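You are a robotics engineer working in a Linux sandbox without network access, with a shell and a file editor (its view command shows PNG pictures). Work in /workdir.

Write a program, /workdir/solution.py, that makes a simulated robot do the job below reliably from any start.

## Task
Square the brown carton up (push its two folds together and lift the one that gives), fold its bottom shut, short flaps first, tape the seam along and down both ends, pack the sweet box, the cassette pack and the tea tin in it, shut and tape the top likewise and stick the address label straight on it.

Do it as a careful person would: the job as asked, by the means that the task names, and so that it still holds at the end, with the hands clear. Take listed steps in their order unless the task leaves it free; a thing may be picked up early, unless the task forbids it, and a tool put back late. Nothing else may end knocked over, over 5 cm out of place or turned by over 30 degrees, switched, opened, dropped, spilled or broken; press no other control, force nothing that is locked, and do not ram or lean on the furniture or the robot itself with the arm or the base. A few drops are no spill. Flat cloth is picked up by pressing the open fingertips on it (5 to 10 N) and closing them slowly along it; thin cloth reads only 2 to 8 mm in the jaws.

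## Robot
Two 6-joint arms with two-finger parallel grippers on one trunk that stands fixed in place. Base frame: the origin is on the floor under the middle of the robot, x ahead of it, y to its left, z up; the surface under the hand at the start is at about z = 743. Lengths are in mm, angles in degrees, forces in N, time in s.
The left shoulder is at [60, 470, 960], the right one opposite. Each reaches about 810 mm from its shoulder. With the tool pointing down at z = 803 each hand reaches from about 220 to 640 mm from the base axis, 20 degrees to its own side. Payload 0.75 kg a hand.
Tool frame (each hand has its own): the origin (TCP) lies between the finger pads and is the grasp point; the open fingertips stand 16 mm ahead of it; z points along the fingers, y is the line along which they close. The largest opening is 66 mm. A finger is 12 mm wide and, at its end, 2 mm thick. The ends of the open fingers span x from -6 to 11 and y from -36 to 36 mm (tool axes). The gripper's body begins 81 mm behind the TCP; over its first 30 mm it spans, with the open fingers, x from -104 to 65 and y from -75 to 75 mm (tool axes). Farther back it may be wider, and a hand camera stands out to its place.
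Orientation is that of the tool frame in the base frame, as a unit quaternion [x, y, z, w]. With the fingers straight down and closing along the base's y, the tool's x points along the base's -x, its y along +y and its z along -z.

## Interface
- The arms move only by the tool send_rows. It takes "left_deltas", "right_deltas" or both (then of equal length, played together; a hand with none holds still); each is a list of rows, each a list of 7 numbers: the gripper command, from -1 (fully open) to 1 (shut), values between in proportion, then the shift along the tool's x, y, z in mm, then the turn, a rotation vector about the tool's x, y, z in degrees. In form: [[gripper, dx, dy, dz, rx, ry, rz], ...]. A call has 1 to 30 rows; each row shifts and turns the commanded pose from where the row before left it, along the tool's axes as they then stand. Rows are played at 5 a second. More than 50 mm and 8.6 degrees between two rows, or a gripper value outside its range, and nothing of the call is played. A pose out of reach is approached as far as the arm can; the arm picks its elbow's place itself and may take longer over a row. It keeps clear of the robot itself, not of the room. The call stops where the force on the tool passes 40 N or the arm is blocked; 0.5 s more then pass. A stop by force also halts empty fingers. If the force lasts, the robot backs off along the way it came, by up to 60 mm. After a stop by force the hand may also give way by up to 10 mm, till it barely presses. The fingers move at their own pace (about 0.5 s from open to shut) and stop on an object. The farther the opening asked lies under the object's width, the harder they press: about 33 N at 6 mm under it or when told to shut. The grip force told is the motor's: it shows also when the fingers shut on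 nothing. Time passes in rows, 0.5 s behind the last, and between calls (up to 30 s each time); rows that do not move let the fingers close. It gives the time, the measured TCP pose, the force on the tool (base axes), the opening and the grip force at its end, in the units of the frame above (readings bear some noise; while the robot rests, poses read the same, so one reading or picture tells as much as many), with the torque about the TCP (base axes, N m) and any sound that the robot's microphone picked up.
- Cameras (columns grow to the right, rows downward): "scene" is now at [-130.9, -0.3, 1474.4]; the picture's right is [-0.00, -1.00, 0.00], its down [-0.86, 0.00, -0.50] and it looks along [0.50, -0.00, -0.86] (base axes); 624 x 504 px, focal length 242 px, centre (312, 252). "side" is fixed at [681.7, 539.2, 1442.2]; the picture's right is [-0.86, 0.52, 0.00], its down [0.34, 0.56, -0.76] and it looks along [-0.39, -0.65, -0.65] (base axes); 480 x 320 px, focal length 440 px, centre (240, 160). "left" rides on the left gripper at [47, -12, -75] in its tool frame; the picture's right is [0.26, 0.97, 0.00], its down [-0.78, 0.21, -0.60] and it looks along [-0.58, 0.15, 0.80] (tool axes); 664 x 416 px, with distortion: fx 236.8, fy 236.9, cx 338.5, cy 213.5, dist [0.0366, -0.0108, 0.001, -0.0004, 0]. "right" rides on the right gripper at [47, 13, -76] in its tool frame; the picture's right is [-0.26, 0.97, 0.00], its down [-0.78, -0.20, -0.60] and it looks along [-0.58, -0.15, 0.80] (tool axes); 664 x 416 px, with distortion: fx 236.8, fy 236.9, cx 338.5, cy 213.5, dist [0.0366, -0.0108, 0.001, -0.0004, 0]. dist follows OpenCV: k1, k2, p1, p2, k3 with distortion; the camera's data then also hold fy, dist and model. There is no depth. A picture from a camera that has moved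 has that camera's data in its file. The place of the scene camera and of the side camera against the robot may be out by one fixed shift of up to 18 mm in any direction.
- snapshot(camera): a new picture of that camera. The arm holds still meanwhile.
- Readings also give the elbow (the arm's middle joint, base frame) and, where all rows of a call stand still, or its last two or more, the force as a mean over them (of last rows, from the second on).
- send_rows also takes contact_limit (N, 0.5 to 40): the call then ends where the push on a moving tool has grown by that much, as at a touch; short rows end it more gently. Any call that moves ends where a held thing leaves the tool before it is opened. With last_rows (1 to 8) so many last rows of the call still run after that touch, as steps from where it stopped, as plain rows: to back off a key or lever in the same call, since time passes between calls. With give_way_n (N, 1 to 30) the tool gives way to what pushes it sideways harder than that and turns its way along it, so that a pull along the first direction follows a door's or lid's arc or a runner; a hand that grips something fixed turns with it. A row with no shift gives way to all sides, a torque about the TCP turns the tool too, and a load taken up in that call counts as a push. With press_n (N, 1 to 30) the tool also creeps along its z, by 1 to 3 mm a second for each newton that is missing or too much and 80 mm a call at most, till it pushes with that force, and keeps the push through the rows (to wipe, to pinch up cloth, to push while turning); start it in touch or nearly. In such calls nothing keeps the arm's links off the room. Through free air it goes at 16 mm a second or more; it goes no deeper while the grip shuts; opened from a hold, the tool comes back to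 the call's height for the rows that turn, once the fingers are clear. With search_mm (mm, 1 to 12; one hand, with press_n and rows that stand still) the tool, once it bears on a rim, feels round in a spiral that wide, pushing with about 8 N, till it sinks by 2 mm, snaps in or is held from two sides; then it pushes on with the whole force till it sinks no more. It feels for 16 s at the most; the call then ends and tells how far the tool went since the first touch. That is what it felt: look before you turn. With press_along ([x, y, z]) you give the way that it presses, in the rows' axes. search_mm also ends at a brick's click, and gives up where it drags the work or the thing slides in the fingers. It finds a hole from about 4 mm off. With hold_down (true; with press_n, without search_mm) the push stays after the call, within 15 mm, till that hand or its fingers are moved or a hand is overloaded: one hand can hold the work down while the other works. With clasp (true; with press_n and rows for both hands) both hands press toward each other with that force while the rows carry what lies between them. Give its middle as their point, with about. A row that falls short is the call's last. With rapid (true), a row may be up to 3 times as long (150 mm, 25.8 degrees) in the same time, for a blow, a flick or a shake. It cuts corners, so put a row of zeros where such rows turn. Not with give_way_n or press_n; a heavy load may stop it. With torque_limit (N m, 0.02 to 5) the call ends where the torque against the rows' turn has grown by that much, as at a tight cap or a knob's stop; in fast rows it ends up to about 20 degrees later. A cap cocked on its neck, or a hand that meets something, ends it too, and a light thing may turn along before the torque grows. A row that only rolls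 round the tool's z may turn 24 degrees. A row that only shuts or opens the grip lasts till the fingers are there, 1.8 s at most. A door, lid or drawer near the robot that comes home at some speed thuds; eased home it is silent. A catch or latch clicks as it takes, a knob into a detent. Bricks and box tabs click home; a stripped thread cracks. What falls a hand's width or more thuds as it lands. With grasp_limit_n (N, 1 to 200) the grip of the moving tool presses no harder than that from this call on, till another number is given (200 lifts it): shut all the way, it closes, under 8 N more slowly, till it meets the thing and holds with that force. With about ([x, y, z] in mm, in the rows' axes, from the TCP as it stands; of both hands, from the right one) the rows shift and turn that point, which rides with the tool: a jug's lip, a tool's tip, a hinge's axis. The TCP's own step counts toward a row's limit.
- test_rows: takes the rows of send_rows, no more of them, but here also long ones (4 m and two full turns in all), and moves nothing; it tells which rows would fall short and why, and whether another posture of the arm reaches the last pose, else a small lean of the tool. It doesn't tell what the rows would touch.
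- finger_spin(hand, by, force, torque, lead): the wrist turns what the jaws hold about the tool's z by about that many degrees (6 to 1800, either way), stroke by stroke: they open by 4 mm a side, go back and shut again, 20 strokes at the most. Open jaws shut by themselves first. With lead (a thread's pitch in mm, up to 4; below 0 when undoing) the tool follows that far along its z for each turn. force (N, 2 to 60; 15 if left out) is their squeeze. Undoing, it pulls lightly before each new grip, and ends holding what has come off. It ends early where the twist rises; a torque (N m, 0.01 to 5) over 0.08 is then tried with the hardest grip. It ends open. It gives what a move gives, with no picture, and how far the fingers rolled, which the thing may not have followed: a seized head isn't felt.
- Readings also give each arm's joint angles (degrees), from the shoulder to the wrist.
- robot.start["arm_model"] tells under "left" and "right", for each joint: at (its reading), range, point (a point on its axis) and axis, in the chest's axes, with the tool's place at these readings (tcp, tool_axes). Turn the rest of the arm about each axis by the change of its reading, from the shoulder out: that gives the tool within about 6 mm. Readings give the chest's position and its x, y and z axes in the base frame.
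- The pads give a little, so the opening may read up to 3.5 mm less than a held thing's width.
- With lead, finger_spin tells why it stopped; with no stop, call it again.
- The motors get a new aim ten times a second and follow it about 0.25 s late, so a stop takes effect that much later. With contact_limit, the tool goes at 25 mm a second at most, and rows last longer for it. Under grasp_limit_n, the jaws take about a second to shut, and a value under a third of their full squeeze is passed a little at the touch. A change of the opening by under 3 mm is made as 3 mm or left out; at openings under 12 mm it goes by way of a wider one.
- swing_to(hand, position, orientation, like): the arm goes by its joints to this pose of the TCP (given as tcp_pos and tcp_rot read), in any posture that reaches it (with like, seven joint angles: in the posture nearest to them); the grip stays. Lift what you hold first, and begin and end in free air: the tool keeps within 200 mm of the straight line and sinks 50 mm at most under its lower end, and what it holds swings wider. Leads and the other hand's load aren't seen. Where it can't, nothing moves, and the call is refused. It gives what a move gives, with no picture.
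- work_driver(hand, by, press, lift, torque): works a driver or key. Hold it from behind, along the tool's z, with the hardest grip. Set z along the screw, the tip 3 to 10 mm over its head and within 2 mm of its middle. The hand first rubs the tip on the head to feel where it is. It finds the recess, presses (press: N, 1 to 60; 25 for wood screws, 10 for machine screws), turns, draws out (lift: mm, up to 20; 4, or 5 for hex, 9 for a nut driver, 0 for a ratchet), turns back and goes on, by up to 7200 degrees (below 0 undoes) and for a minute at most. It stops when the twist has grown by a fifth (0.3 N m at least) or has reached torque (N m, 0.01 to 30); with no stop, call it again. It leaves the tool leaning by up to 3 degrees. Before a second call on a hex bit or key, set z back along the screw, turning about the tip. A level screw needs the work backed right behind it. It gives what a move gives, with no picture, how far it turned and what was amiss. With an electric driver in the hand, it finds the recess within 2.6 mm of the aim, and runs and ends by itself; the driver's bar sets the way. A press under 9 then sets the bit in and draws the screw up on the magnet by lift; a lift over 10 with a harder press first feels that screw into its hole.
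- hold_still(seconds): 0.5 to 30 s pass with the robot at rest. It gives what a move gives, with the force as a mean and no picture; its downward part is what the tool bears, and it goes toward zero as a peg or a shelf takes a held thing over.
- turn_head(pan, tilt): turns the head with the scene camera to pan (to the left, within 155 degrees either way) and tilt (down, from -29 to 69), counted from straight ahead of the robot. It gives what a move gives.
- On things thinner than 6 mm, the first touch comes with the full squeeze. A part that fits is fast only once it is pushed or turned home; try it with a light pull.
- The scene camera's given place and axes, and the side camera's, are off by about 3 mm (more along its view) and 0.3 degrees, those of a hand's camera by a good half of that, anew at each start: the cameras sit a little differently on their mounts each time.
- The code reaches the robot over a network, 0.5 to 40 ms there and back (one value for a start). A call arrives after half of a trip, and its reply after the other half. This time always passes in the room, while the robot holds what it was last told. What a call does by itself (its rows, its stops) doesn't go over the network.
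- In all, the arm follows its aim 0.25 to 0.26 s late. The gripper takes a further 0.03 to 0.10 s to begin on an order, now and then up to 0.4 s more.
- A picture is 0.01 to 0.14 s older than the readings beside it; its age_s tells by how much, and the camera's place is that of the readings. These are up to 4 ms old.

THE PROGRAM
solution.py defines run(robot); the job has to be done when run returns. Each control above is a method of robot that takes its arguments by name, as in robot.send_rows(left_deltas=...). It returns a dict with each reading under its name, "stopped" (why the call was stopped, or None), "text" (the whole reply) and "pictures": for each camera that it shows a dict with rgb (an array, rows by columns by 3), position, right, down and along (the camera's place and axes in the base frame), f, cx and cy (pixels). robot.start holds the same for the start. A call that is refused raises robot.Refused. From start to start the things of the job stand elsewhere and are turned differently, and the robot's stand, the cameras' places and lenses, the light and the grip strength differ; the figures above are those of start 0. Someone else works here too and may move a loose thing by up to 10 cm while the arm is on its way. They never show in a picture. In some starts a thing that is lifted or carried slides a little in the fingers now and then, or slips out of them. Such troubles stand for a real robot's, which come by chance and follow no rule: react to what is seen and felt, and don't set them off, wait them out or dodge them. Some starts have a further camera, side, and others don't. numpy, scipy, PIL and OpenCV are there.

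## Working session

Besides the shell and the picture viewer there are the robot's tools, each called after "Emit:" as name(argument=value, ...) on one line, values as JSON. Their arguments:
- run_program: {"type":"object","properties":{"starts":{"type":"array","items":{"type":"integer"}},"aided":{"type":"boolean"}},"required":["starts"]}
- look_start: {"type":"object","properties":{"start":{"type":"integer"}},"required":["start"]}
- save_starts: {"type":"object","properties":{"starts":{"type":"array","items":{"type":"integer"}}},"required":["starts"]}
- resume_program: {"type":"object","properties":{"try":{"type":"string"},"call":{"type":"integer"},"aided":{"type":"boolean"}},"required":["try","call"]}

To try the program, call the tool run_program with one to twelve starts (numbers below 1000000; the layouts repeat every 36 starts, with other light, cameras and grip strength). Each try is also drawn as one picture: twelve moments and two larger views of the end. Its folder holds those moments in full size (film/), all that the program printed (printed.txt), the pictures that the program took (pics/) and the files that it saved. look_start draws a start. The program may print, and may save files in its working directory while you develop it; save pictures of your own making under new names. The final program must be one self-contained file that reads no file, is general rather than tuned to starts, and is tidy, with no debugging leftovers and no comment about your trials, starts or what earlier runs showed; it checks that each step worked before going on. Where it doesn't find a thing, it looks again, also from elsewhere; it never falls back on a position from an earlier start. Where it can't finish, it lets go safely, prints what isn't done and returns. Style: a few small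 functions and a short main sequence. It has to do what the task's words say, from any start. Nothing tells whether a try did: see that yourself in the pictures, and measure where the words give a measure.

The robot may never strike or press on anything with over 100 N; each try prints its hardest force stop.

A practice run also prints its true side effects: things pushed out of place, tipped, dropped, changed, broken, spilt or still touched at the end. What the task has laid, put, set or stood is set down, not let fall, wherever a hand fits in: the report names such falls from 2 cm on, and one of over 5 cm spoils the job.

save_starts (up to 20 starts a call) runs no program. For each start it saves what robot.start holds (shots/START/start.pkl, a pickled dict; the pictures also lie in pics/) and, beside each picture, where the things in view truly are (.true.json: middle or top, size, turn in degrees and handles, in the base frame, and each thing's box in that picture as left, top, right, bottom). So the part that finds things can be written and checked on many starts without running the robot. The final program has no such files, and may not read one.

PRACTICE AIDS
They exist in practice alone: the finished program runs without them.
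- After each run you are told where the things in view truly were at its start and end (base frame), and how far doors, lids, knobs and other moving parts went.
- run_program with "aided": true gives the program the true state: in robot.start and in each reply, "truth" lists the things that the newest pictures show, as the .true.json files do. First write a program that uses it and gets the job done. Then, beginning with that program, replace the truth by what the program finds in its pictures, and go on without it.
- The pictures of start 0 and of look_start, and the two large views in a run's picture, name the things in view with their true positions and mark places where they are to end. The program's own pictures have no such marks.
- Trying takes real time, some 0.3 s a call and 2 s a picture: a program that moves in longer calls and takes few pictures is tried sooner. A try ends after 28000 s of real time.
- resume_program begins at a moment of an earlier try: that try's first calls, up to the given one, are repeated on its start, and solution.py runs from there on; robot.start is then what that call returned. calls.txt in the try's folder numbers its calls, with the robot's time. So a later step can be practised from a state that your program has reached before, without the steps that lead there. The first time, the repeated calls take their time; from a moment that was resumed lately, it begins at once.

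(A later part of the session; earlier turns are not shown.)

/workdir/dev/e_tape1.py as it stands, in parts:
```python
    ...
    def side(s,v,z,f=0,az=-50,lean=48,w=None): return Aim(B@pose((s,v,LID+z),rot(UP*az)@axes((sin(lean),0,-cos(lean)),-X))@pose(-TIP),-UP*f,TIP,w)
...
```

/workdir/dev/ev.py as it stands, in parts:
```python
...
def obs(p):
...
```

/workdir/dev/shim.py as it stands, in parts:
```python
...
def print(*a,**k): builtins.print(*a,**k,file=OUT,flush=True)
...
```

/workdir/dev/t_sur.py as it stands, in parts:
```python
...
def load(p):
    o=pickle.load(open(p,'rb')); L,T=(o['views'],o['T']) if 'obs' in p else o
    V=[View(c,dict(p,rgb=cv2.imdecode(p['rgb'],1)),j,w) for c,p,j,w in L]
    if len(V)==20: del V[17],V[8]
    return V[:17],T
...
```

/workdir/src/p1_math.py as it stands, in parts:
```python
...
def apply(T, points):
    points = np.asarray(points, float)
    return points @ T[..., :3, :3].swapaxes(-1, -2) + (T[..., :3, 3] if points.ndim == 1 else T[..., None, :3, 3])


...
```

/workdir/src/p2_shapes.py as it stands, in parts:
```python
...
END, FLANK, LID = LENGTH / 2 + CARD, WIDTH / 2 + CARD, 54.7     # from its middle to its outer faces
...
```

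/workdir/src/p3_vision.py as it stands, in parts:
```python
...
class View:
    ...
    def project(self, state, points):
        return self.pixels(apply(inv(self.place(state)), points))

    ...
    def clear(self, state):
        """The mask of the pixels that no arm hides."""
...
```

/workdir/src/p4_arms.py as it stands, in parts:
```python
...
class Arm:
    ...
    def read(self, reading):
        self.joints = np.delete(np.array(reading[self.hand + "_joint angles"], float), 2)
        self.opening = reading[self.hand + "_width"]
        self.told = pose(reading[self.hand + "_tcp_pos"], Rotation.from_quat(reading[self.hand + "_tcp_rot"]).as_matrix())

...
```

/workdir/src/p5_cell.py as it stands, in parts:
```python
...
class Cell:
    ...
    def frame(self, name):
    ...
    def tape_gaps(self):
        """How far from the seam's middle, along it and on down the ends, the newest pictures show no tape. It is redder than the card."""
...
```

```bash
cd /workdir && cp -r src bak/src135 && ./mk TRUTH=0 MAXF=8 DOG=3000
```

```text
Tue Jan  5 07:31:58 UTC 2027
```

Emit:
run_program(starts=[405,412,413,414,415,416,417,418,419,420,421,422], aided=true)

```text
start 405: the program ran to its end; ended at 1589 s after 747 calls; force stops 0; side effects: none; picture: runs/135_start405/film.png
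truly, at the start (base frame, mm): brown carton middle [302.0, -318.0, 732.0], turned -73.0 degrees; sweet box middle [380.0, -128.0, 749.0], turned -10.0 degrees; brown carton inside top [257.0, -332.0, 809.0], turned -73.0 degrees; cassette pack middle [360.0, 113.0, 766.0], turned 176.0 degrees; tea tin middle [334.0, -1.0, 766.0], turned 135.0 degrees; address label middle [485.0, -13.0, 806.0], turned -96.0 degrees; brown carton back top flap middle [432.0, -436.0, 741.0], turned to 0.0 degrees (shut 90.0, open 0.0); brown carton back wall middle [345.0, -462.0, 741.0], turned to 178.0 degrees (shut 90.0, open 0.0); label feeder middle [523.0, -17.0, 768.0], turned -96.0 degrees; brown carton left top flap middle [376.0, -260.0, 739.0], turned to 0.0 degrees (shut 90.0, open 0.0); brown carton left wall middle [292.0, -285.0, 739.0], turned to 2.0 degrees (shut 90.0, open 0.0); brown carton leaflet middle [631.0, -397.0, 863.0], turned -105.0 degrees; brown carton back bottom flap middle [257.0, -488.0, 741.0], turned to 0.0 degrees (shut 90.0, open 0.0); brown carton front top flap middle [390.0, -292.0, 732.0], turned to 0.0 degrees (shut 90.0, open 0.0); brown carton left bottom flap middle [208.0, -310.0, 739.0], turned to 0.0 degrees (shut 90.0, open 0.0); brown carton front bottom flap middle [215.0, -344.0, 732.0], turned to 0.0 degrees (shut 90.0, open 0.0)
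truly, at the end (base frame, mm): brown carton middle [463.0, -112.0, 785.0], turned -50.0 degrees; address label middle [428.0, -137.0, 840.0], turned -140.0 degrees; red tape gun middle [289.0, -735.0, 760.0], turned -8.0 degrees; brown carton right top flap middle [450.0, -217.0, 835.0], turned to 89.9 degrees (shut 90.0, open 0.0); brown carton back top flap middle [374.0, -185.0, 839.0], turned to 90.2 degrees (shut 90.0, open 0.0); brown carton back wall middle [344.0, -209.0, 785.0], turned to 90.0 degrees (shut 90.0, open 0.0); brown carton right wall middle [475.0, -247.0, 785.0], turned to 90.0 degrees (shut 90.0, open 0.0); brown carton leaflet middle [631.0, -397.0, 863.0], turned -105.0 degrees
truly, parts that move: brown carton back top flap turns from 90 (shut) to 0 (open) degrees: 0 at the start, -99.9 to 90.3 on the way, 90.2 at the end; brown carton back wall turns from 90 (shut) to 0 (open) degrees: 178 at the start, 45 to 178 on the way, 90 at the end; brown carton left top flap turns from 90 (shut) to 0 (open) degrees: 0 at the start, 0 to 94.2 on the way, 89.9 at the end; brown carton left wall turns from 90 (shut) to 0 (open) degrees: 2 at the start, 2 to 135 on the way, 90 at the end; brown carton back bottom flap turns from 90 (shut) to 0 (open) degrees: 0 at the start, -1.4 to 90.5 on the way, 90 at the end; brown carton front top flap turns from 90 (shut) to 0 (open) degrees: 0 at the start, -90.5 to 90.3 on the way, 90.3 at the end; brown carton left bottom flap turns from 90 (shut) to 0 (open) degrees: 0 at the start, 0 to 160.6 on the way, 89.7 at the end; brown carton front bottom flap turns from 90 (shut) to 0 (open) degrees: 0 at the start, -1 to 90.6 on the way, 90 at the end

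start 412: the program ran to its end; ended at 1076 s after 535 calls; force stops 1, the hardest at 40 N; side effects: none; picture: runs/135_start412/film.png
truly, at the start (base frame, mm): brown carton middle [408.0, -167.0, 748.0], turned -87.0 degrees; sweet box middle [375.0, 65.0, 764.0], turned 169.0 degrees; brown carton inside top [361.0, -170.0, 825.0], turned -87.0 degrees; cassette pack middle [509.0, 180.0, 781.0], turned -112.0 degrees; tea tin middle [345.0, 160.0, 781.0], turned 25.0 degrees; address label middle [615.0, 27.0, 821.0], turned -95.0 degrees; brown carton left bottom flap middle [319.0, -137.0, 755.0], turned to 0.0 degrees (shut 90.0, open 0.0); brown carton left wall middle [406.0, -132.0, 755.0], turned to 2.0 degrees (shut 90.0, open 0.0); brown carton front bottom flap middle [317.0, -172.0, 748.0], turned to 0.0 degrees (shut 90.0, open 0.0); brown carton back wall middle [416.0, -317.0, 757.0], turned to 178.0 degrees (shut 90.0, open 0.0); brown carton back bottom flap middle [324.0, -322.0, 757.0], turned to 0.0 degrees (shut 90.0, open 0.0); brown carton left top flap middle [494.0, -128.0, 755.0], turned to 0.0 degrees (shut 90.0, open 0.0); brown carton front top flap middle [499.0, -163.0, 748.0], turned to 0.0 degrees (shut 90.0, open 0.0); brown carton back top flap middle [507.0, -312.0, 757.0], turned to 0.0 degrees (shut 90.0, open 0.0); red tape gun middle [379.0, -502.0, 775.0], turned -1.0 degrees; brown carton leaflet middle [714.0, -341.0, 879.0], turned -94.0 degrees
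truly, at the end (base frame, mm): brown carton middle [449.0, -64.0, 801.0], turned -39.0 degrees; address label middle [429.0, -93.0, 856.0], turned -128.0 degrees; red tape gun middle [382.0, -501.0, 775.0], turned -1.0 degrees; brown carton back wall middle [350.0, -181.0, 801.0], turned to 89.2 degrees (shut 90.0, open 0.0); brown carton back top flap middle [374.0, -152.0, 854.0], turned to 90.2 degrees (shut 90.0, open 0.0); brown carton right top flap middle [457.0, -169.0, 851.0], turned to 89.9 degrees (shut 90.0, open 0.0); brown carton right wall middle [486.0, -193.0, 801.0], turned to 90.8 degrees (shut 90.0, open 0.0)
truly, parts that move: brown carton left bottom flap turns from 90 (shut) to 0 (open) degrees: 0 at the start, 0 to 164.5 on the way, 89.7 at the end; brown carton left wall turns from 90 (shut) to 0 (open) degrees: 2 at the start, 2 to 135 on the way, 90.8 at the end; brown carton front bottom flap turns from 90 (shut) to 0 (open) degrees: 0 at the start, -1.3 to 90.7 on the way, 90 at the end; brown carton back wall turns from 90 (shut) to 0 (open) degrees: 178 at the start, 45 to 178 on the way, 89.2 at the end; brown carton back bottom flap turns from 90 (shut) to 0 (open) degrees: 0 at the start, -1.5 to 90.7 on the way, 90 at the end; brown carton left top flap turns from 90 (shut) to 0 (open) degrees: 0 at the start, -0.1 to 90 on the way, 89.9 at the end; brown carton front top flap turns from 90 (shut) to 0 (open) degrees: 0 at the start, -91.9 to 90.3 on the way, 90.3 at the end; brown carton back top flap turns from 90 (shut) to 0 (open) degrees: 0 at the start, -101.5 to 90.3 on the way, 90.2 at the end

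start 413: the program ran to its end; ended at 999 s after 495 calls; force stops 0; side effects: none; picture: runs/135_start413/film.png
truly, at the start (base frame, mm): brown carton middle [461.0, -183.0, 738.0], turned -89.0 degrees; sweet box middle [471.0, 109.0, 754.0], turned -56.0 degrees; brown carton inside top [414.0, -184.0, 815.0], turned -89.0 degrees; cassette pack middle [362.0, 54.0, 771.0], turned 76.0 degrees; tea tin middle [492.0, 245.0, 771.0], turned -9.0 degrees; address label middle [649.0, 89.0, 811.0], turned -73.0 degrees; brown carton left bottom flap middle [373.0, -150.0, 744.0], turned to 0.0 degrees (shut 90.0, open 0.0); brown carton front bottom flap middle [370.0, -185.0, 738.0], turned to 0.0 degrees (shut 90.0, open 0.0); brown carton left wall middle [460.0, -148.0, 744.0], turned to 2.0 degrees (shut 90.0, open 0.0); brown carton back bottom flap middle [373.0, -335.0, 747.0], turned to 0.0 degrees (shut 90.0, open 0.0); brown carton back wall middle [464.0, -333.0, 747.0], turned to 178.0 degrees (shut 90.0, open 0.0); brown carton left top flap middle [548.0, -146.0, 744.0], turned to 0.0 degrees (shut 90.0, open 0.0); brown carton front top flap middle [552.0, -181.0, 738.0], turned to 0.0 degrees (shut 90.0, open 0.0); brown carton back top flap middle [555.0, -331.0, 747.0], turned to 0.0 degrees (shut 90.0, open 0.0); label feeder middle [685.0, 100.0, 774.0], turned -73.0 degrees
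truly, at the end (base frame, mm): brown carton middle [480.0, -59.0, 791.0], turned -41.0 degrees; address label middle [450.0, -92.0, 846.0], turned -133.0 degrees; brown carton back top flap middle [405.0, -147.0, 844.0], turned to 90.2 degrees (shut 90.0, open 0.0); brown carton back wall middle [380.0, -176.0, 791.0], turned to 90.9 degrees (shut 90.0, open 0.0); brown carton right top flap middle [485.0, -166.0, 840.0], turned to 90.0 degrees (shut 90.0, open 0.0)
truly, parts that move: brown carton left bottom flap turns from 90 (shut) to 0 (open) degrees: 0 at the start, 0 to 161.6 on the way, 89.7 at the end; brown carton front bottom flap turns from 90 (shut) to 0 (open) degrees: 0 at the start, -1.5 to 90.4 on the way, 90 at the end; brown carton left wall turns from 90 (shut) to 0 (open) degrees: 2 at the start, 2 to 135 on the way, 89.1 at the end; brown carton back bottom flap turns from 90 (shut) to 0 (open) degrees: 0 at the start, -1.5 to 90.3 on the way, 90 at the end; brown carton back wall turns from 90 (shut) to 0 (open) degrees: 178 at the start, 45 to 178 on the way, 90.9 at the end; brown carton left top flap turns from 90 (shut) to 0 (open) degrees: 0 at the start, 0 to 93 on the way, 90 at the end; brown carton front top flap turns from 90 (shut) to 0 (open) degrees: 0 at the start, -90 to 90.3 on the way, 90.3 at the end; brown carton back top flap turns from 90 (shut) to 0 (open) degrees: 0 at the start, -102 to 90.3 on the way, 90.2 at the end

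start 414: the program ran to its end; ended at 1071 s after 520 calls; force stops 0; side effects: none; picture: runs/135_start414/film.png
truly, at the start (base frame, mm): brown carton middle [324.0, -134.0, 744.0], turned -80.0 degrees; sweet box middle [392.0, 78.0, 760.0], turned 1.0 degrees; brown carton inside top [278.0, -142.0, 820.0], turned -80.0 degrees; cassette pack middle [334.0, 205.0, 777.0], turned -168.0 degrees; tea tin middle [532.0, 314.0, 777.0], turned -45.0 degrees; address label middle [541.0, 151.0, 817.0], turned -109.0 degrees; brown carton left wall middle [318.0, -99.0, 750.0], turned to 2.0 degrees (shut 90.0, open 0.0); brown carton left bottom flap middle [232.0, -114.0, 750.0], turned to 0.0 degrees (shut 90.0, open 0.0); brown carton front bottom flap middle [234.0, -150.0, 744.0], turned to 0.0 degrees (shut 90.0, open 0.0); brown carton left top flap middle [404.0, -84.0, 750.0], turned to 0.0 degrees (shut 90.0, open 0.0); brown carton front top flap middle [414.0, -118.0, 744.0], turned to 0.0 degrees (shut 90.0, open 0.0); brown carton back wall middle [350.0, -282.0, 753.0], turned to 178.0 degrees (shut 90.0, open 0.0); brown carton back bottom flap middle [260.0, -297.0, 753.0], turned to 0.0 degrees (shut 90.0, open 0.0); brown carton back top flap middle [440.0, -266.0, 753.0], turned to 0.0 degrees (shut 90.0, open 0.0); label feeder middle [577.0, 139.0, 779.0], turned -109.0 degrees
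truly, at the end (base frame, mm): brown carton middle [456.0, -64.0, 797.0], turned -41.0 degrees; address label middle [430.0, -96.0, 852.0], turned -131.0 degrees; red tape gun middle [386.0, -460.0, 771.0], turned 28.0 degrees; brown carton back top flap middle [379.0, -150.0, 850.0], turned to 90.2 degrees (shut 90.0, open 0.0); brown carton back wall middle [354.0, -179.0, 797.0], turned to 89.2 degrees (shut 90.0, open 0.0); brown carton right top flap middle [461.0, -169.0, 846.0], turned to 90.0 degrees (shut 90.0, open 0.0); brown carton right wall middle [490.0, -194.0, 797.0], turned to 90.8 degrees (shut 90.0, open 0.0)
truly, parts that move: brown carton left wall turns from 90 (shut) to 0 (open) degrees: 2 at the start, 2 to 135 on the way, 90.8 at the end; brown carton left bottom flap turns from 90 (shut) to 0 (open) degrees: 0 at the start, 0 to 161.4 on the way, 89.7 at the end; brown carton front bottom flap turns from 90 (shut) to 0 (open) degrees: 0 at the start, 0 to 91.1 on the way, 90 at the end; brown carton left top flap turns from 90 (shut) to 0 (open) degrees: 0 at the start, 0 to 91 on the way, 90 at the end; brown carton front top flap turns from 90 (shut) to 0 (open) degrees: 0 at the start, -91.5 to 90.3 on the way, 90.3 at the end; brown carton back wall turns from 90 (shut) to 0 (open) degrees: 178 at the start, 45 to 178 on the way, 89.2 at the end; brown carton back bottom flap turns from 90 (shut) to 0 (open) degrees: 0 at the start, 0 to 91.2 on the way, 90 at the end; brown carton back top flap turns from 90 (shut) to 0 (open) degrees: 0 at the start, -100.8 to 90.3 on the way, 90.2 at the end

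start 415: the program ran to its end; ended at 1131 s after 579 calls; force stops 0; side effects: none; picture: runs/135_start415/film.png
truly, at the start (base frame, mm): sweet box middle [453.0, 63.0, 767.0], turned 166.0 degrees; brown carton inside top [364.0, -129.0, 828.0], turned -75.0 degrees; cassette pack middle [578.0, 316.0, 784.0], turned 175.0 degrees; tea tin middle [371.0, 203.0, 784.0], turned -9.0 degrees; address label middle [581.0, 169.0, 824.0], turned -104.0 degrees; brown carton left bottom flap middle [316.0, -106.0, 757.0], turned to 0.0 degrees (shut 90.0, open 0.0); brown carton front bottom flap middle [321.0, -141.0, 751.0], turned to 0.0 degrees (shut 90.0, open 0.0); brown carton left wall middle [400.0, -83.0, 757.0], turned to 2.0 degrees (shut 90.0, open 0.0); brown carton back bottom flap middle [359.0, -285.0, 760.0], turned to 0.0 degrees (shut 90.0, open 0.0); brown carton left top flap middle [485.0, -61.0, 757.0], turned to 0.0 degrees (shut 90.0, open 0.0); brown carton back wall middle [448.0, -262.0, 760.0], turned to 178.0 degrees (shut 90.0, open 0.0); brown carton front top flap middle [497.0, -94.0, 751.0], turned to 0.0 degrees (shut 90.0, open 0.0); brown carton back top flap middle [536.0, -238.0, 760.0], turned to 0.0 degrees (shut 90.0, open 0.0)
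truly, at the end (base frame, mm): brown carton middle [455.0, -57.0, 804.0], turned -39.0 degrees; address label middle [388.0, -146.0, 859.0], turned -129.0 degrees; red tape gun middle [534.0, -492.0, 778.0], turned 31.0 degrees; brown carton back wall middle [357.0, -176.0, 804.0], turned to 89.2 degrees (shut 90.0, open 0.0); brown carton back top flap middle [381.0, -146.0, 857.0], turned to 90.2 degrees (shut 90.0, open 0.0); brown carton right top flap middle [464.0, -162.0, 853.0], turned to 89.9 degrees (shut 90.0, open 0.0)
truly, parts that move: brown carton left bottom flap turns from 90 (shut) to 0 (open) degrees: 0 at the start, 0 to 163.1 on the way, 89.7 at the end; brown carton front bottom flap turns from 90 (shut) to 0 (open) degrees: 0 at the start, -1.4 to 90.9 on the way, 90.2 at the end; brown carton left wall turns from 90 (shut) to 0 (open) degrees: 2 at the start, 2 to 135 on the way, 90.8 at the end; brown carton back bottom flap turns from 90 (shut) to 0 (open) degrees: 0 at the start, -1.4 to 90.9 on the way, 90 at the end; brown carton left top flap turns from 90 (shut) to 0 (open) degrees: 0 at the start, 0 to 92.8 on the way, 89.9 at the end; brown carton back wall turns from 90 (shut) to 0 (open) degrees: 178 at the start, 45 to 178 on the way, 89.2 at the end; brown carton front top flap turns from 90 (shut) to 0 (open) degrees: 0 at the start, -93.1 to 90.3 on the way, 90.2 at the end; brown carton back top flap turns from 90 (shut) to 0 (open) degrees: 0 at the start, -101.6 to 90.3 on the way, 90.2 at the end

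start 416: the program ran to its end; ended at 1077 s after 536 calls; force stops 0; side effects: none; picture: runs/135_start416/film.png
truly, at the start (base frame, mm): sweet box middle [465.0, 33.0, 760.0], turned -156.0 degrees; brown carton inside top [389.0, -139.0, 820.0], turned -95.0 degrees; cassette pack middle [362.0, 226.0, 777.0], turned -119.0 degrees; tea tin middle [586.0, 249.0, 777.0], turned 137.0 degrees; address label middle [581.0, 89.0, 817.0], turned -95.0 degrees; brown carton left bottom flap middle [352.0, -101.0, 750.0], turned to 0.0 degrees (shut 90.0, open 0.0); brown carton front bottom flap middle [345.0, -135.0, 743.0], turned to 0.0 degrees (shut 90.0, open 0.0); brown carton back bottom flap middle [331.0, -284.0, 752.0], turned to 0.0 degrees (shut 90.0, open 0.0); brown carton left wall middle [439.0, -109.0, 750.0], turned to 2.0 degrees (shut 90.0, open 0.0); brown carton back wall middle [422.0, -293.0, 752.0], turned to 178.0 degrees (shut 90.0, open 0.0); brown carton left top flap middle [526.0, -117.0, 750.0], turned to 0.0 degrees (shut 90.0, open 0.0); brown carton front top flap middle [527.0, -152.0, 743.0], turned to 0.0 degrees (shut 90.0, open 0.0); brown carton back top flap middle [513.0, -301.0, 752.0], turned to 0.0 degrees (shut 90.0, open 0.0)
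truly, at the end (base frame, mm): brown carton middle [459.0, -54.0, 796.0], turned -40.0 degrees; address label middle [441.0, -87.0, 852.0], turned -131.0 degrees; red tape gun middle [422.0, -536.0, 771.0], turned 4.0 degrees; brown carton back wall middle [359.0, -171.0, 796.0], turned to 89.2 degrees (shut 90.0, open 0.0); brown carton back top flap middle [383.0, -141.0, 850.0], turned to 90.2 degrees (shut 90.0, open 0.0); brown carton right top flap middle [466.0, -159.0, 846.0], turned to 90.0 degrees (shut 90.0, open 0.0)
truly, parts that move: brown carton left bottom flap turns from 90 (shut) to 0 (open) degrees: 0 at the start, 0 to 161.5 on the way, 89.7 at the end; brown carton front bottom flap turns from 90 (shut) to 0 (open) degrees: 0 at the start, 0 to 90.7 on the way, 90 at the end; brown carton back bottom flap turns from 90 (shut) to 0 (open) degrees: 0 at the start, 0 to 90.6 on the way, 90 at the end; brown carton left wall turns from 90 (shut) to 0 (open) degrees: 2 at the start, 2 to 135 on the way, 90.8 at the end; brown carton back wall turns from 90 (shut) to 0 (open) degrees: 178 at the start, 45 to 178 on the way, 89.2 at the end; brown carton left top flap turns from 90 (shut) to 0 (open) degrees: 0 at the start, 0 to 90 on the way, 90 at the end; brown carton front top flap turns from 90 (shut) to 0 (open) degrees: 0 at the start, -89.3 to 90.3 on the way, 90.3 at the end; brown carton back top flap turns from 90 (shut) to 0 (open) degrees: 0 at the start, -101.5 to 90.3 on the way, 90.2 at the end

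start 417: the program ran to its end; ended at 1144 s after 594 calls; force stops 0; side effects: none; picture: runs/135_start417/film.png
truly, at the start (base frame, mm): sweet box middle [389.0, -47.0, 758.0], turned 100.0 degrees; brown carton inside top [540.0, -257.0, 819.0], turned -83.0 degrees; cassette pack middle [341.0, 137.0, 775.0], turned -122.0 degrees; tea tin middle [634.0, 230.0, 775.0], turned 72.0 degrees; address label middle [480.0, 30.0, 815.0], turned -83.0 degrees; label feeder middle [517.0, 35.0, 778.0], turned -83.0 degrees; brown carton left bottom flap middle [495.0, -227.0, 749.0], turned to 0.0 degrees (shut 90.0, open 0.0); brown carton front bottom flap middle [496.0, -262.0, 742.0], turned to 0.0 degrees (shut 90.0, open 0.0); brown carton left wall middle [582.0, -217.0, 749.0], turned to 2.0 degrees (shut 90.0, open 0.0); brown carton back bottom flap middle [513.0, -411.0, 751.0], turned to 0.0 degrees (shut 90.0, open 0.0); brown carton back wall middle [604.0, -400.0, 751.0], turned to 178.0 degrees (shut 90.0, open 0.0); brown carton left top flap middle [669.0, -207.0, 749.0], turned to 0.0 degrees (shut 90.0, open 0.0)
truly, at the end (base frame, mm): brown carton middle [457.0, -51.0, 795.0], turned -40.0 degrees; address label middle [425.0, -83.0, 850.0], turned -129.0 degrees; red tape gun middle [597.0, -607.0, 769.0], turned 26.0 degrees; brown carton back top flap middle [382.0, -139.0, 848.0], turned to 90.2 degrees (shut 90.0, open 0.0); brown carton back wall middle [358.0, -169.0, 795.0], turned to 89.3 degrees (shut 90.0, open 0.0); brown carton right top flap middle [465.0, -156.0, 844.0], turned to 90.0 degrees (shut 90.0, open 0.0)
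truly, parts that move: brown carton left bottom flap turns from 90 (shut) to 0 (open) degrees: 0 at the start, 0 to 163 on the way, 89.7 at the end; brown carton front bottom flap turns from 90 (shut) to 0 (open) degrees: 0 at the start, 0 to 90.7 on the way, 90 at the end; brown carton left wall turns from 90 (shut) to 0 (open) degrees: 2 at the start, 2 to 135 on the way, 90.7 at the end; brown carton back bottom flap turns from 90 (shut) to 0 (open) degrees: 0 at the start, 0 to 90.8 on the way, 90 at the end; brown carton back wall turns from 90 (shut) to 0 (open) degrees: 178 at the start, 45 to 178 on the way, 89.3 at the end; brown carton left top flap turns from 90 (shut) to 0 (open) degrees: 0 at the start, -0.8 to 90 on the way, 90 at the end; brown carton front top flap turns from 90 (shut) to 0 (open) degrees: 0 at the start, -92 to 90.3 on the way, 90.3 at the end; brown carton back top flap turns from 90 (shut) to 0 (open) degrees: 0 at the start, -100.2 to 90.3 on the way, 90.2 at the end

start 418: the program ran to its end; ended at 1161 s after 578 calls; force stops 0; side effects: none; picture: runs/135_start418/film.png
truly, at the start (base frame, mm): brown carton middle [443.0, -203.0, 741.0], turned -98.0 degrees; sweet box middle [414.0, -7.0, 757.0], turned -6.0 degrees; brown carton inside top [396.0, -197.0, 818.0], turned -98.0 degrees; cassette pack middle [493.0, 200.0, 774.0], turned -109.0 degrees; tea tin middle [574.0, 147.0, 774.0], turned 122.0 degrees; address label middle [598.0, 23.0, 814.0], turned -98.0 degrees; brown carton left bottom flap middle [361.0, -156.0, 747.0], turned to 0.0 degrees (shut 90.0, open 0.0); brown carton front bottom flap middle [352.0, -190.0, 741.0], turned to 0.0 degrees (shut 90.0, open 0.0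); brown carton left wall middle [448.0, -168.0, 747.0], turned to 2.0 degrees (shut 90.0, open 0.0); brown carton back bottom flap middle [332.0, -339.0, 750.0], turned to 0.0 degrees (shut 90.0, open 0.0); brown carton back wall middle [422.0, -351.0, 750.0], turned to 178.0 degrees (shut 90.0, open 0.0); brown carton left top flap middle [534.0, -180.0, 747.0], turned to 0.0 degrees (shut 90.0, open 0.0); brown carton front top flap middle [533.0, -216.0, 741.0], turned to 0.0 degrees (shut 90.0, open 0.0); label feeder middle [636.0, 18.0, 777.0], turned -98.0 degrees; brown carton back top flap middle [513.0, -364.0, 750.0], turned to 0.0 degrees (shut 90.0, open 0.0)
truly, at the end (base frame, mm): brown carton middle [452.0, -80.0, 794.0], turned -39.0 degrees; address label middle [428.0, -110.0, 849.0], turned -129.0 degrees; red tape gun middle [410.0, -596.0, 768.0], turned 2.0 degrees; brown carton back top flap middle [377.0, -168.0, 847.0], turned to 90.2 degrees (shut 90.0, open 0.0); brown carton back wall middle [353.0, -198.0, 794.0], turned to 89.3 degrees (shut 90.0, open 0.0); brown carton right top flap middle [460.0, -185.0, 843.0], turned to 90.0 degrees (shut 90.0, open 0.0); brown carton right wall middle [489.0, -210.0, 794.0], turned to 90.7 degrees (shut 90.0, open 0.0)
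truly, parts that move: brown carton left bottom flap turns from 90 (shut) to 0 (open) degrees: 0 at the start, 0 to 161.6 on the way, 89.7 at the end; brown carton front bottom flap turns from 90 (shut) to 0 (open) degrees: 0 at the start, -1.4 to 91 on the way, 90 at the end; brown carton left wall turns from 90 (shut) to 0 (open) degrees: 2 at the start, 2 to 135 on the way, 90.7 at the end; brown carton back bottom flap turns from 90 (shut) to 0 (open) degrees: 0 at the start, -1.4 to 91 on the way, 90 at the end; brown carton back wall turns from 90 (shut) to 0 (open) degrees: 178 at the start, 45 to 178 on the way, 89.3 at the end; brown carton left top flap turns from 90 (shut) to 0 (open) degrees: 0 at the start, 0 to 92.3 on the way, 89.9 at the end; brown carton front top flap turns from 90 (shut) to 0 (open) degrees: 0 at the start, -93.3 to 90.3 on the way, 90.3 at the end; brown carton back top flap turns from 90 (shut) to 0 (open) degrees: 0 at the start, -102.9 to 90.3 on the way, 90.2 at the end

start 419: the program ran to its end; ended at 1064 s after 537 calls; force stops 0; side effects: none; picture: runs/135_start419/film.png
truly, at the start (base frame, mm): brown carton middle [501.0, -79.0, 748.0], turned -85.0 degrees; sweet box middle [364.0, 54.0, 764.0], turned 10.0 degrees; brown carton inside top [454.0, -83.0, 825.0], turned -85.0 degrees; cassette pack middle [285.0, 200.0, 781.0], turned 62.0 degrees; tea tin middle [443.0, 190.0, 781.0], turned 88.0 degrees; address label middle [532.0, 133.0, 821.0], turned -82.0 degrees; brown carton left bottom flap middle [411.0, -51.0, 755.0], turned to 0.0 degrees (shut 90.0, open 0.0); label feeder middle [570.0, 138.0, 784.0], turned -82.0 degrees; brown carton front bottom flap middle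 [410.0, -87.0, 748.0], turned to 0.0 degrees (shut 90.0, open 0.0); brown carton left wall middle [498.0, -44.0, 755.0], turned to 2.0 degrees (shut 90.0, open 0.0); brown carton back bottom flap middle [422.0, -236.0, 757.0], turned to 0.0 degrees (shut 90.0, open 0.0); brown carton back wall middle [513.0, -229.0, 757.0], turned to 178.0 degrees (shut 90.0, open 0.0); brown carton left top flap middle [585.0, -37.0, 755.0], turned to 0.0 degrees (shut 90.0, open 0.0); brown carton front top flap middle [592.0, -72.0, 748.0], turned to 0.0 degrees (shut 90.0, open 0.0); brown carton back top flap middle [604.0, -221.0, 757.0], turned to 0.0 degrees (shut 90.0, open 0.0)
truly, at the end (base frame, mm): brown carton middle [456.0, -49.0, 801.0], turned -40.0 degrees; address label middle [435.0, -87.0, 856.0], turned -131.0 degrees; red tape gun middle [515.0, -511.0, 775.0], turned 17.0 degrees; brown carton back wall middle [356.0, -166.0, 801.0], turned to 89.3 degrees (shut 90.0, open 0.0); brown carton back top flap middle [380.0, -137.0, 854.0], turned to 90.2 degrees (shut 90.0, open 0.0); brown carton right top flap middle [463.0, -155.0, 851.0], turned to 90.0 degrees (shut 90.0, open 0.0)
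truly, parts that move: brown carton left bottom flap turns from 90 (shut) to 0 (open) degrees: 0 at the start, 0 to 163.1 on the way, 89.7 at the end; brown carton front bottom flap turns from 90 (shut) to 0 (open) degrees: 0 at the start, 0 to 90.8 on the way, 90 at the end; brown carton left wall turns from 90 (shut) to 0 (open) degrees: 2 at the start, 2 to 135 on the way, 90.7 at the end; brown carton back bottom flap turns from 90 (shut) to 0 (open) degrees: 0 at the start, 0 to 90.9 on the way, 90 at the end; brown carton back wall turns from 90 (shut) to 0 (open) degrees: 178 at the start, 45 to 178 on the way, 89.3 at the end; brown carton left top flap turns from 90 (shut) to 0 (open) degrees: 0 at the start, 0 to 90 on the way, 90 at the end; brown carton front top flap turns from 90 (shut) to 0 (open) degrees: 0 at the start, -92.2 to 90.3 on the way, 90.3 at the end; brown carton back top flap turns from 90 (shut) to 0 (open) degrees: 0 at the start, -98.8 to 90.3 on the way, 90.2 at the end

start 420: the program ran to its end; ended at 1032 s after 505 calls; force stops 0; side effects: none; picture: runs/135_start420/film.png
truly, at the start (base frame, mm): brown carton middle [422.0, -131.0, 738.0], turned -92.0 degrees; sweet box middle [373.0, 61.0, 754.0], turned 0.0 degrees; brown carton inside top [375.0, -129.0, 814.0], turned -92.0 degrees; cassette pack middle [364.0, 234.0, 771.0], turned 50.0 degrees; tea tin middle [560.0, 238.0, 771.0], turned -143.0 degrees; address label middle [552.0, 111.0, 811.0], turned -92.0 degrees; brown carton left bottom flap middle [336.0, -93.0, 744.0], turned to 0.0 degrees (shut 90.0, open 0.0); brown carton front bottom flap middle [331.0, -128.0, 738.0], turned to 0.0 degrees (shut 90.0, open 0.0);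 brown carton left wall middle [423.0, -95.0, 744.0], turned to 2.0 degrees (shut 90.0, open 0.0); brown carton back bottom flap middle [326.0, -278.0, 747.0], turned to 0.0 degrees (shut 90.0, open 0.0); brown carton left top flap middle [510.0, -98.0, 744.0], turned to 0.0 degrees (shut 90.0, open 0.0); brown carton back wall middle [417.0, -280.0, 747.0], turned to 178.0 degrees (shut 90.0, open 0.0); brown carton front top flap middle [513.0, -133.0, 738.0], turned to 0.0 degrees (shut 90.0, open 0.0); brown carton back top flap middle [509.0, -283.0, 747.0], turned to 0.0 degrees (shut 90.0, open 0.0); label feeder middle [590.0, 110.0, 773.0], turned -92.0 degrees
truly, at the end (base frame, mm): brown carton middle [464.0, -62.0, 791.0], turned -42.0 degrees; address label middle [442.0, -96.0, 846.0], turned -132.0 degrees; red tape gun middle [425.0, -520.0, 765.0], turned 8.0 degrees; brown carton back top flap middle [385.0, -146.0, 844.0], turned to 90.2 degrees (shut 90.0, open 0.0); brown carton back wall middle [360.0, -175.0, 791.0], turned to 89.3 degrees (shut 90.0, open 0.0); brown carton right top flap middle [467.0, -167.0, 840.0], turned to 89.9 degrees (shut 90.0, open 0.0); brown carton right wall middle [495.0, -193.0, 791.0], turned to 90.7 degrees (shut 90.0, open 0.0)
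truly, parts that move: brown carton left bottom flap turns from 90 (shut) to 0 (open) degrees: 0 at the start, 0 to 159.6 on the way, 89.7 at the end; brown carton front bottom flap turns from 90 (shut) to 0 (open) degrees: 0 at the start, 0 to 91.1 on the way, 90 at the end; brown carton left wall turns from 90 (shut) to 0 (open) degrees: 2 at the start, 2 to 135 on the way, 90.7 at the end; brown carton back bottom flap turns from 90 (shut) to 0 (open) degrees: 0 at the start, 0 to 91.1 on the way, 90 at the end; brown carton left top flap turns from 90 (shut) to 0 (open) degrees: 0 at the start, 0 to 90.7 on the way, 89.9 at the end; brown carton back wall turns from 90 (shut) to 0 (open) degrees: 178 at the start, 45 to 178 on the way, 89.3 at the end; brown carton front top flap turns from 90 (shut) to 0 (open) degrees: 0 at the start, -93.5 to 90.3 on the way, 90.3 at the end; brown carton back top flap turns from 90 (shut) to 0 (open) degrees: 0 at the start, -98.2 to 90.3 on the way, 90.2 at the end

start 421: the program ran to its end; ended at 1070 s after 550 calls; force stops 0; side effects: none; picture: runs/135_start421/film.png
truly, at the start (base frame, mm): brown carton middle [471.0, -12.0, 739.0], turned -89.0 degrees; sweet box middle [412.0, 379.0, 755.0], turned -68.0 degrees; brown carton inside top [424.0, -13.0, 816.0], turned -89.0 degrees; cassette pack middle [334.0, 143.0, 772.0], turned 17.0 degrees; tea tin middle [302.0, 329.0, 772.0], turned 2.0 degrees; address label middle [473.0, 218.0, 812.0], turned -94.0 degrees; brown carton front bottom flap middle [380.0, -14.0, 739.0], turned to 0.0 degrees (shut 90.0, open 0.0); brown carton left bottom flap middle [383.0, 21.0, 746.0], turned to 0.0 degrees (shut 90.0, open 0.0);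 brown carton back bottom flap middle [384.0, -164.0, 748.0], turned to 0.0 degrees (shut 90.0, open 0.0); brown carton left wall middle [470.0, 23.0, 746.0], turned to 2.0 degrees (shut 90.0, open 0.0); brown carton back wall middle [475.0, -162.0, 748.0], turned to 178.0 degrees (shut 90.0, open 0.0); label feeder middle [511.0, 216.0, 775.0], turned -94.0 degrees; brown carton left top flap middle [558.0, 25.0, 746.0], turned to 0.0 degrees (shut 90.0, open 0.0); brown carton front top flap middle [563.0, -10.0, 739.0], turned to 0.0 degrees (shut 90.0, open 0.0); brown carton back top flap middle [566.0, -159.0, 748.0], turned to 0.0 degrees (shut 90.0, open 0.0); red tape gun middle [456.0, -384.0, 766.0], turned 9.0 degrees
truly, at the end (base frame, mm): brown carton middle [461.0, -54.0, 792.0], turned -40.0 degrees; address label middle [442.0, -91.0, 847.0], turned -131.0 degrees; red tape gun middle [456.0, -385.0, 766.0], turned 8.0 degrees; brown carton back top flap middle [386.0, -141.0, 845.0], turned to 90.2 degrees (shut 90.0, open 0.0); brown carton back wall middle [361.0, -171.0, 792.0], turned to 89.4 degrees (shut 90.0, open 0.0); brown carton right top flap middle [468.0, -159.0, 841.0], turned to 89.9 degrees (shut 90.0, open 0.0)
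truly, parts that move: brown carton front bottom flap turns from 90 (shut) to 0 (open) degrees: 0 at the start, 0 to 90.6 on the way, 90 at the end; brown carton left bottom flap turns from 90 (shut) to 0 (open) degrees: 0 at the start, 0 to 159.8 on the way, 89.7 at the end; brown carton back bottom flap turns from 90 (shut) to 0 (open) degrees: 0 at the start, 0 to 90.6 on the way, 90 at the end; brown carton left wall turns from 90 (shut) to 0 (open) degrees: 2 at the start, 2 to 135 on the way, 90.6 at the end; brown carton back wall turns from 90 (shut) to 0 (open) degrees: 178 at the start, 45 to 178 on the way, 89.4 at the end; brown carton left top flap turns from 90 (shut) to 0 (open) degrees: 0 at the start, 0 to 90.2 on the way, 89.9 at the end; brown carton front top flap turns from 90 (shut) to 0 (open) degrees: 0 at the start, -90.1 to 90.3 on the way, 90.3 at the end; brown carton back top flap turns from 90 (shut) to 0 (open) degrees: 0 at the start, -101.4 to 90.3 on the way, 90.2 at the end

start 422: the program ran to its end; ended at 1131 s after 563 calls; force stops 0; side effects: none; picture: runs/135_start422/film.png
truly, at the start (base frame, mm): brown carton middle [338.0, -277.0, 744.0], turned -101.0 degrees; sweet box middle [431.0, -60.0, 760.0], turned 0.0 degrees; brown carton inside top [292.0, -268.0, 821.0], turned -101.0 degrees; cassette pack middle [391.0, 48.0, 777.0], turned 159.0 degrees; tea tin middle [530.0, 141.0, 777.0], turned 170.0 degrees; address label middle [606.0, -59.0, 817.0], turned -92.0 degrees; brown carton left top flap middle [431.0, -260.0, 751.0], turned to 0.0 degrees (shut 90.0, open 0.0); brown carton front top flap middle [428.0, -295.0, 744.0], turned to 0.0 degrees (shut 90.0, open 0.0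); brown carton left wall middle [345.0, -243.0, 751.0], turned to 2.0 degrees (shut 90.0, open 0.0); brown carton back top flap middle [399.0, -442.0, 753.0], turned to 0.0 degrees (shut 90.0, open 0.0); brown carton back wall middle [309.0, -424.0, 753.0], turned to 178.0 degrees (shut 90.0, open 0.0); brown carton left bottom flap middle [259.0, -226.0, 751.0], turned to 0.0 degrees (shut 90.0, open 0.0); brown carton front bottom flap middle [248.0, -259.0, 744.0], turned to 0.0 degrees (shut 90.0, open 0.0); brown carton back bottom flap middle [219.0, -406.0, 753.0], turned to 0.0 degrees (shut 90.0, open 0.0); brown carton leaflet middle [711.0, -455.0, 875.0], turned -108.0 degrees; red tape gun middle [341.0, -661.0, 771.0], turned 16.0 degrees
truly, at the end (base frame, mm): brown carton middle [451.0, -111.0, 797.0], turned -39.0 degrees; address label middle [427.0, -139.0, 853.0], turned -129.0 degrees; red tape gun middle [342.0, -664.0, 771.0], turned 16.0 degrees; brown carton back top flap middle [376.0, -199.0, 850.0], turned to 90.2 degrees (shut 90.0, open 0.0); brown carton back wall middle [352.0, -229.0, 797.0], turned to 89.2 degrees (shut 90.0, open 0.0); brown carton right top flap middle [459.0, -216.0, 847.0], turned to 89.9 degrees (shut 90.0, open 0.0); brown carton right wall middle [488.0, -241.0, 797.0], turned to 90.8 degrees (shut 90.0, open 0.0); brown carton front top flap middle [426.0, -141.0, 850.0], turned to 90.3 degrees (shut 90.0, open 0.0); brown carton left top flap middle [344.0, -124.0, 847.0], turned to 89.9 degrees (shut 90.0, open 0.0)
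truly, parts that move: brown carton left top flap turns from 90 (shut) to 0 (open) degrees: 0 at the start, 0 to 90 on the way, 89.9 at the end; brown carton front top flap turns from 90 (shut) to 0 (open) degrees: 0 at the start, -87 to 90.3 on the way, 90.3 at the end; brown carton left wall turns from 90 (shut) to 0 (open) degrees: 2 at the start, 2 to 135 on the way, 90.8 at the end; brown carton back top flap turns from 90 (shut) to 0 (open) degrees: 0 at the start, -103.9 to 90.3 on the way, 90.2 at the end; brown carton back wall turns from 90 (shut) to 0 (open) degrees: 178 at the start, 45 to 178 on the way, 89.2 at the end; brown carton left bottom flap turns from 90 (shut) to 0 (open) degrees: 0 at the start, 0 to 159.8 on the way, 89.7 at the end; brown carton front bottom flap turns from 90 (shut) to 0 (open) degrees: 0 at the start, -1.5 to 90.9 on the way, 90 at the end; brown carton back bottom flap turns from 90 (shut) to 0 (open) degrees: 0 at the start, -1.5 to 90.9 on the way, 90 at the end
```

```bash
cd /workdir && ./mkfinal; W=700 ./o2 135
```

```text
1954 lines
== 135_start405
0:survey@1 plan 4 9:roll@167 r(0 -2 1) 10:tuck@183 t96 t93 13:roll@290 r(-4 0 -2) 14:bend@311 o43 carto (91) (1 0 0 0) (324 -130 -92) err (-1) (24 0 0 0) (0 -1 0 0) o44 carto (91) (1 0 1 1) (410 -135 -51) err (-1) (26 0 0 -1) (2 -2 0 0) o45 carto (91) (1 0 1 1) (410 -135 -51) err (-1) (25 0 -1 -1) (-2 -3 0 0) 19:tape@420 [gaps 15 (-49 -21)] FAILED the tape has gaps tape [gaps 17 (-51 -19)] FAILED the tape has gaps tape [gaps 16 (-53 -23)] FAILED the tape has gaps tape [gaps 15 (-51 -23)] FAILED the tape has gaps tape Not done well: taping its top (the tape has gaps). 24:park@740 cpu 111 t 1588.6 
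== 135_start412
0:survey@1 tape(5 4 1) leaf(2 4 0) plan 7 9:roll@152 r(-1 -2 1) 10:tuck@168 t99 t102 13:roll@278 !! 294  3 (left hand):  at 40 N (the rea [1.0, -0.2, 0.7] [0.5, -0.5, -0.1] FAILED  3 (left hand):  a follow follow move r(-5 1 -1) 19:tape@412 o70 held tape slid (1 -3 2) err (7 -6 0) 24:park@528 cpu 82 t 1075.7 
== 135_start413
0:survey@1 plan 6 2:shelve@71 o8 held tea t slid (-3 1 17) err (0 3 3) 9:roll@140 r(-4 1 0) 10:tuck@156 t99 t99 11:tape@170 [flaps (88 97 90 93) (88 97 89 74)] o30 carto (87) (90 97 90 94) (430 -111 -43) err (0) (2 0 4 -20) (0 -4 -1 0) 13:roll@261 r(-3 1 0) 24:park@489 cpu 82 t 998.7 
== 135_start414
0:survey@1 plan 3 1:shelve@51 o4 held casse slid (-3 0 27) err (0 2 0) 8:square@133 [o19 cart moved 25] 9:roll@154 r(-2 2 -2) 10:tuck@171 t90 t93 13:roll@281 r(-7 -2 0) 24:park@513 cpu 84 t 1071.0 
== 135_start415
0:survey@1 cass(0 4 1) tape(4 5 0) feed(-1 4 0) cart(3 6 0) leaf(2 4 0) plan 7 1:shelve@53 o3 held casse slid (43 0 -12) err (19 -53 -6) FAILED the cassette pack has shifted under the hand shelve pick [o4 cass moved 66] 8:square@154 [o22 cart moved 28] 9:roll@174 r(-2 -1 1) 10:tuck@190 t102 t102 11:tape@204 [250 left] FAILED the tape gun is not where it should be fetch_gun bring approach [seek 0.87 None] [seek 1.13 None] o35 sought tape (514 -569 43 0) None [511.0, -573.0, 778.0] 43.0 0 o42 held tape slid (-10 -2 12) err (0 -3 3) 13:roll@334 r(-4 -1 1) 19:tape@462 o80 held tape slid (6 -2 2) err (11 -6 0) 24:park@572 cpu 112 t 1131.4 
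== 135_start416
0:survey@1 tea (1 4 0) leaf(6 1 0) plan 7 2:shelve@69 o7 held tea t slid (-6 2 6) err (-6 9 11) o8 held tea t slid (-6 1 5) err (-4 8 3) 3:shelve@89 o11 held sweet slid (-9 2 8) err (1 8 10) o12 held sweet slid (-6 1 8) err (-2 6 6) 9:roll@155 r(0 0 -1) 10:tuck@172 t102 t99 13:roll@285 r(-4 3 -2) 19:tape@416 o69 held tape slid (4 -2 -6) err (8 -5 -3) 24:park@529 cpu 85 t 1077.3 
== 135_start417
0:survey@1 plan -1 1:shelve@51 o3 held casse slid (58 -1 1) err (-2 19 -29) FAILED the cassette pack has shifted under the hand shelve pick [o4 cass moved 81] 2:shelve@89 o10 held tea t slid (-12 1 -1) err (-7 -4 2) [100 left] FAILED the tea tin is not where it should be shelve pick rise [seek 0.80 None] [seek 1.02 None] o11 sought tea t (614 221 75 0) None [610.0, 225.0, 775.0] 71.0 0 o13 held tea t slid (-5 1 -5) err (-8 4 2) 9:roll@215 r(3 -3 0) 10:tuck@231 t90 t93 13:roll@349 r(-5 0 0) 19:tape@474 o82 held tape slid (-11 1 14) err (1 -2 -2) 24:park@587 cpu 113 t 1144.1 
== 135_start418
0:survey@1 swee(2 4 1) cass(0 4 1) tea (1 5 0) tape(8 5 0) feed(0 5 0) cart(3 4 0) leaf(4 7 0) plan 5 3:shelve@92 [103 left] FAILED the sweet box is not where it should be shelve pick rise [seek 0.54 None] [seek 0.66 None] o12 sought sweet (417 3 -2 0) None [412.0, -4.0, 757.0] -6.0 0 8:square@167 [o22 cart moved 29] 9:roll@187 r(1 -2 0) 10:tuck@203 t99 t90 11:tape@217 o34 held tape slid (-1 0 -4) err (8 -7 2) o37 held tape slid (-2 2 0) err (8 -7 1) 13:roll@316 r(-1 2 -1) 19:tape@445 o73 held tape slid (-1 1 -3) err (7 -8 3) o76 held tape slid (-9 3 8) err (4 -7 3) 24:park@571 cpu 98 t 1161.2 
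== 135_start419
0:survey@1 tea (4 -3 0) leaf(2 -4 0) plan 7 7:drag@107 [o15 cart moved 32] 8:square@132 [o19 cart moved 26] 9:roll@152 r(-1 0 0) 10:tuck@168 t90 t93 13:roll@280 r(0 1 0) 19:tape@409 [flaps (87 91 89 90) (87 90 89 64)] [461 refused ] o70 carto (89) (90 90 90 90) (406 -110 -40) err (1) (-6 0 -2 -26) (-2 -2 1 0) 24:park@530 cpu 85 t 1064.1 
== 135_start420
0:survey@1 tape(-5 -4 0) feed(2 -4 0) leaf(1 -7 0) plan 4 9:roll@139 r(-4 2 -1) 10:tuck@156 t87 t90 11:tape@172 o29 held tape slid (-2 1 -3) err (-4 8 -7) o31 held tape slid (-5 1 3) err (8 -4 -9) o32 held tape slid (0 -2 4) err (0 7 -6) 13:roll@266 r(-7 2 -5) 19:tape@395 o65 held tape slid (-5 0 0) err (-7 9 -3) o67 held tape slid (-2 1 2) err (6 -3 -7) o68 held tape slid (2 -2 3) err (1 7 -6) 24:park@498 cpu 80 t 1032.0 
== 135_start421
0:survey@1 cart(-4 0 0) plan 2 8:square@145 [o21 cart moved 26] 9:roll@166 r(1 -2 -1) 10:tuck@184 t90 t90 11:tape@200 o36 held tape slid (1 3 14) err (3 -2 -2) 13:roll@290 r(0 -1 0) 19:tape@420 o74 held tape slid (-9 2 12) err (0 0 -4) 24:park@543 cpu 88 t 1070.3 
== 135_start422
0:survey@1 tape(4 3 1) cart(4 5 0) plan 7 2:shelve@73 [82 left] FAILED the sweet box is not where it should be shelve pick rise [seek 0.49 None] [seek 0.87 None] o8 sought sweet (434 -55 -2 0) None [432.0, -58.0, 760.0] -1.0 0 3:shelve@119 [o13 tea moved 72] 8:square@168 [o23 cart moved 29] 9:roll@188 r(-5 2 0) 10:tuck@204 t99 t102 11:tape@218 o35 held tape slid (1 2 -5) err (9 -3 -2) 13:roll@312 r(-5 5 -1) 19:tape@442 o74 held tape slid (-2 -1 3) err (9 -3 -1) 24:park@556 cpu 93 t 1130.8 
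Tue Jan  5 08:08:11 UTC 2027
```

```bash
cd /workdir; cat > /tmp/g.py <<'EOF'
exec(open('/workdir/dev/ev.py').read())
L=[]
for p in sorted(glob.glob('/workdir/runs/135_start405/obs*.pkl')):
    o=pickle.load(open(p,'rb'))
    if o['step']==19 and o['kind']=='locate' and o['name']=='carton' and o['before']['taped'] and len(o['views'])==3: L.append(p)
print([p[-7:-4] for p in L])
o,C,V=obs(L[0]); C.state.update(o['after']['state'])
print(C.tape_gaps())
B=C.frame('carton'); way=np.arange(-END,END,8)
ims=[]
for v in V:
    im=v.rgb.copy(); m=v.clear(C.state); im[m==0]=im[m==0]*.6+np.array([0,0,90]); s=4 if v.camera=='scene' else 1
    im=cv2.resize(im,None,fx=s,fy=s,interpolation=cv2.INTER_CUBIC)
    for y in (-12,12,-50,-38,38,50):
        for u in v.project(C.state,apply(B,[(x,y,LID) for x in way])): cv2.circle(im,tuple(int(k) for k in (u+.5)*s),1,(0,255,0),-1)
    if s>1: c=(v.project(C.state,B[:3,3])*s).astype(int); im=im[c[1]-230:c[1]+186,c[0]-332:c[0]+332]
    ims.append(im)
ims.append(cv2.resize(cv2.imread(sorted(glob.glob('/workdir/runs/135_start405/pics/*side.png'))[-1])[40:260,60:411,::-1],(664,416),interpolation=cv2.INTER_CUBIC))
cv2.imwrite('/workdir/v/a.png',np.vstack([np.hstack(ims[:2]),np.hstack(ims[2:])])[...,::-1])
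EOF
OMP_NUM_THREADS=1 timeout 100 python3 /tmp/g.py
```

```text
['076', '078', '085', '087', '094', '096', '103']
[165.5 163.5 161.5 159.5 157.5 155.5 153.5 151.5 149.5 147.5 145.5 143.5 141.5 139.5 137.5 135.5 133.5 131.5 129.5 127.5 125.5 123.5 103.5 101.5  99.5  97.5  95.5  93.5  91.5  89.5  87.5  85.5  83.5
  81.5  79.5  77.5  75.5  73.5  71.5  69.5  67.5  65.5  63.5  61.5  59.5  57.5  55.5  53.5  51.5  49.5  47.5  45.5  43.5  41.5  39.5  37.5  35.5  33.5  31.5  29.5  27.5  25.5  23.5  21.5  19.5  17.5
  15.5  13.5  11.5   9.5   7.5   5.5   3.5   1.5   0.5   2.5   4.5   6.5   8.5  10.5  12.5  14.5  16.5  18.5  20.5  22.5  24.5  26.5  28.5  30.5  32.5  34.5  36.5  38.5  40.5  42.5  44.5  46.5  48.5
  50.5  52.5  54.5  56.5  58.5  60.5  62.5  64.5  66.5  68.5  70.5  72.5  74.5  76.5  78.5  80.5  82.5  84.5  86.5  88.5  90.5  92.5  94.5  96.5  98.5 100.5 102.5 104.5 122.5 124.5 126.5 128.5 130.5
 132.5 134.5 136.5 138.5 140.5 142.5 144.5 146.5 148.5 150.5 152.5 154.5 156.5 158.5 160.5 162.5 164.5]
```

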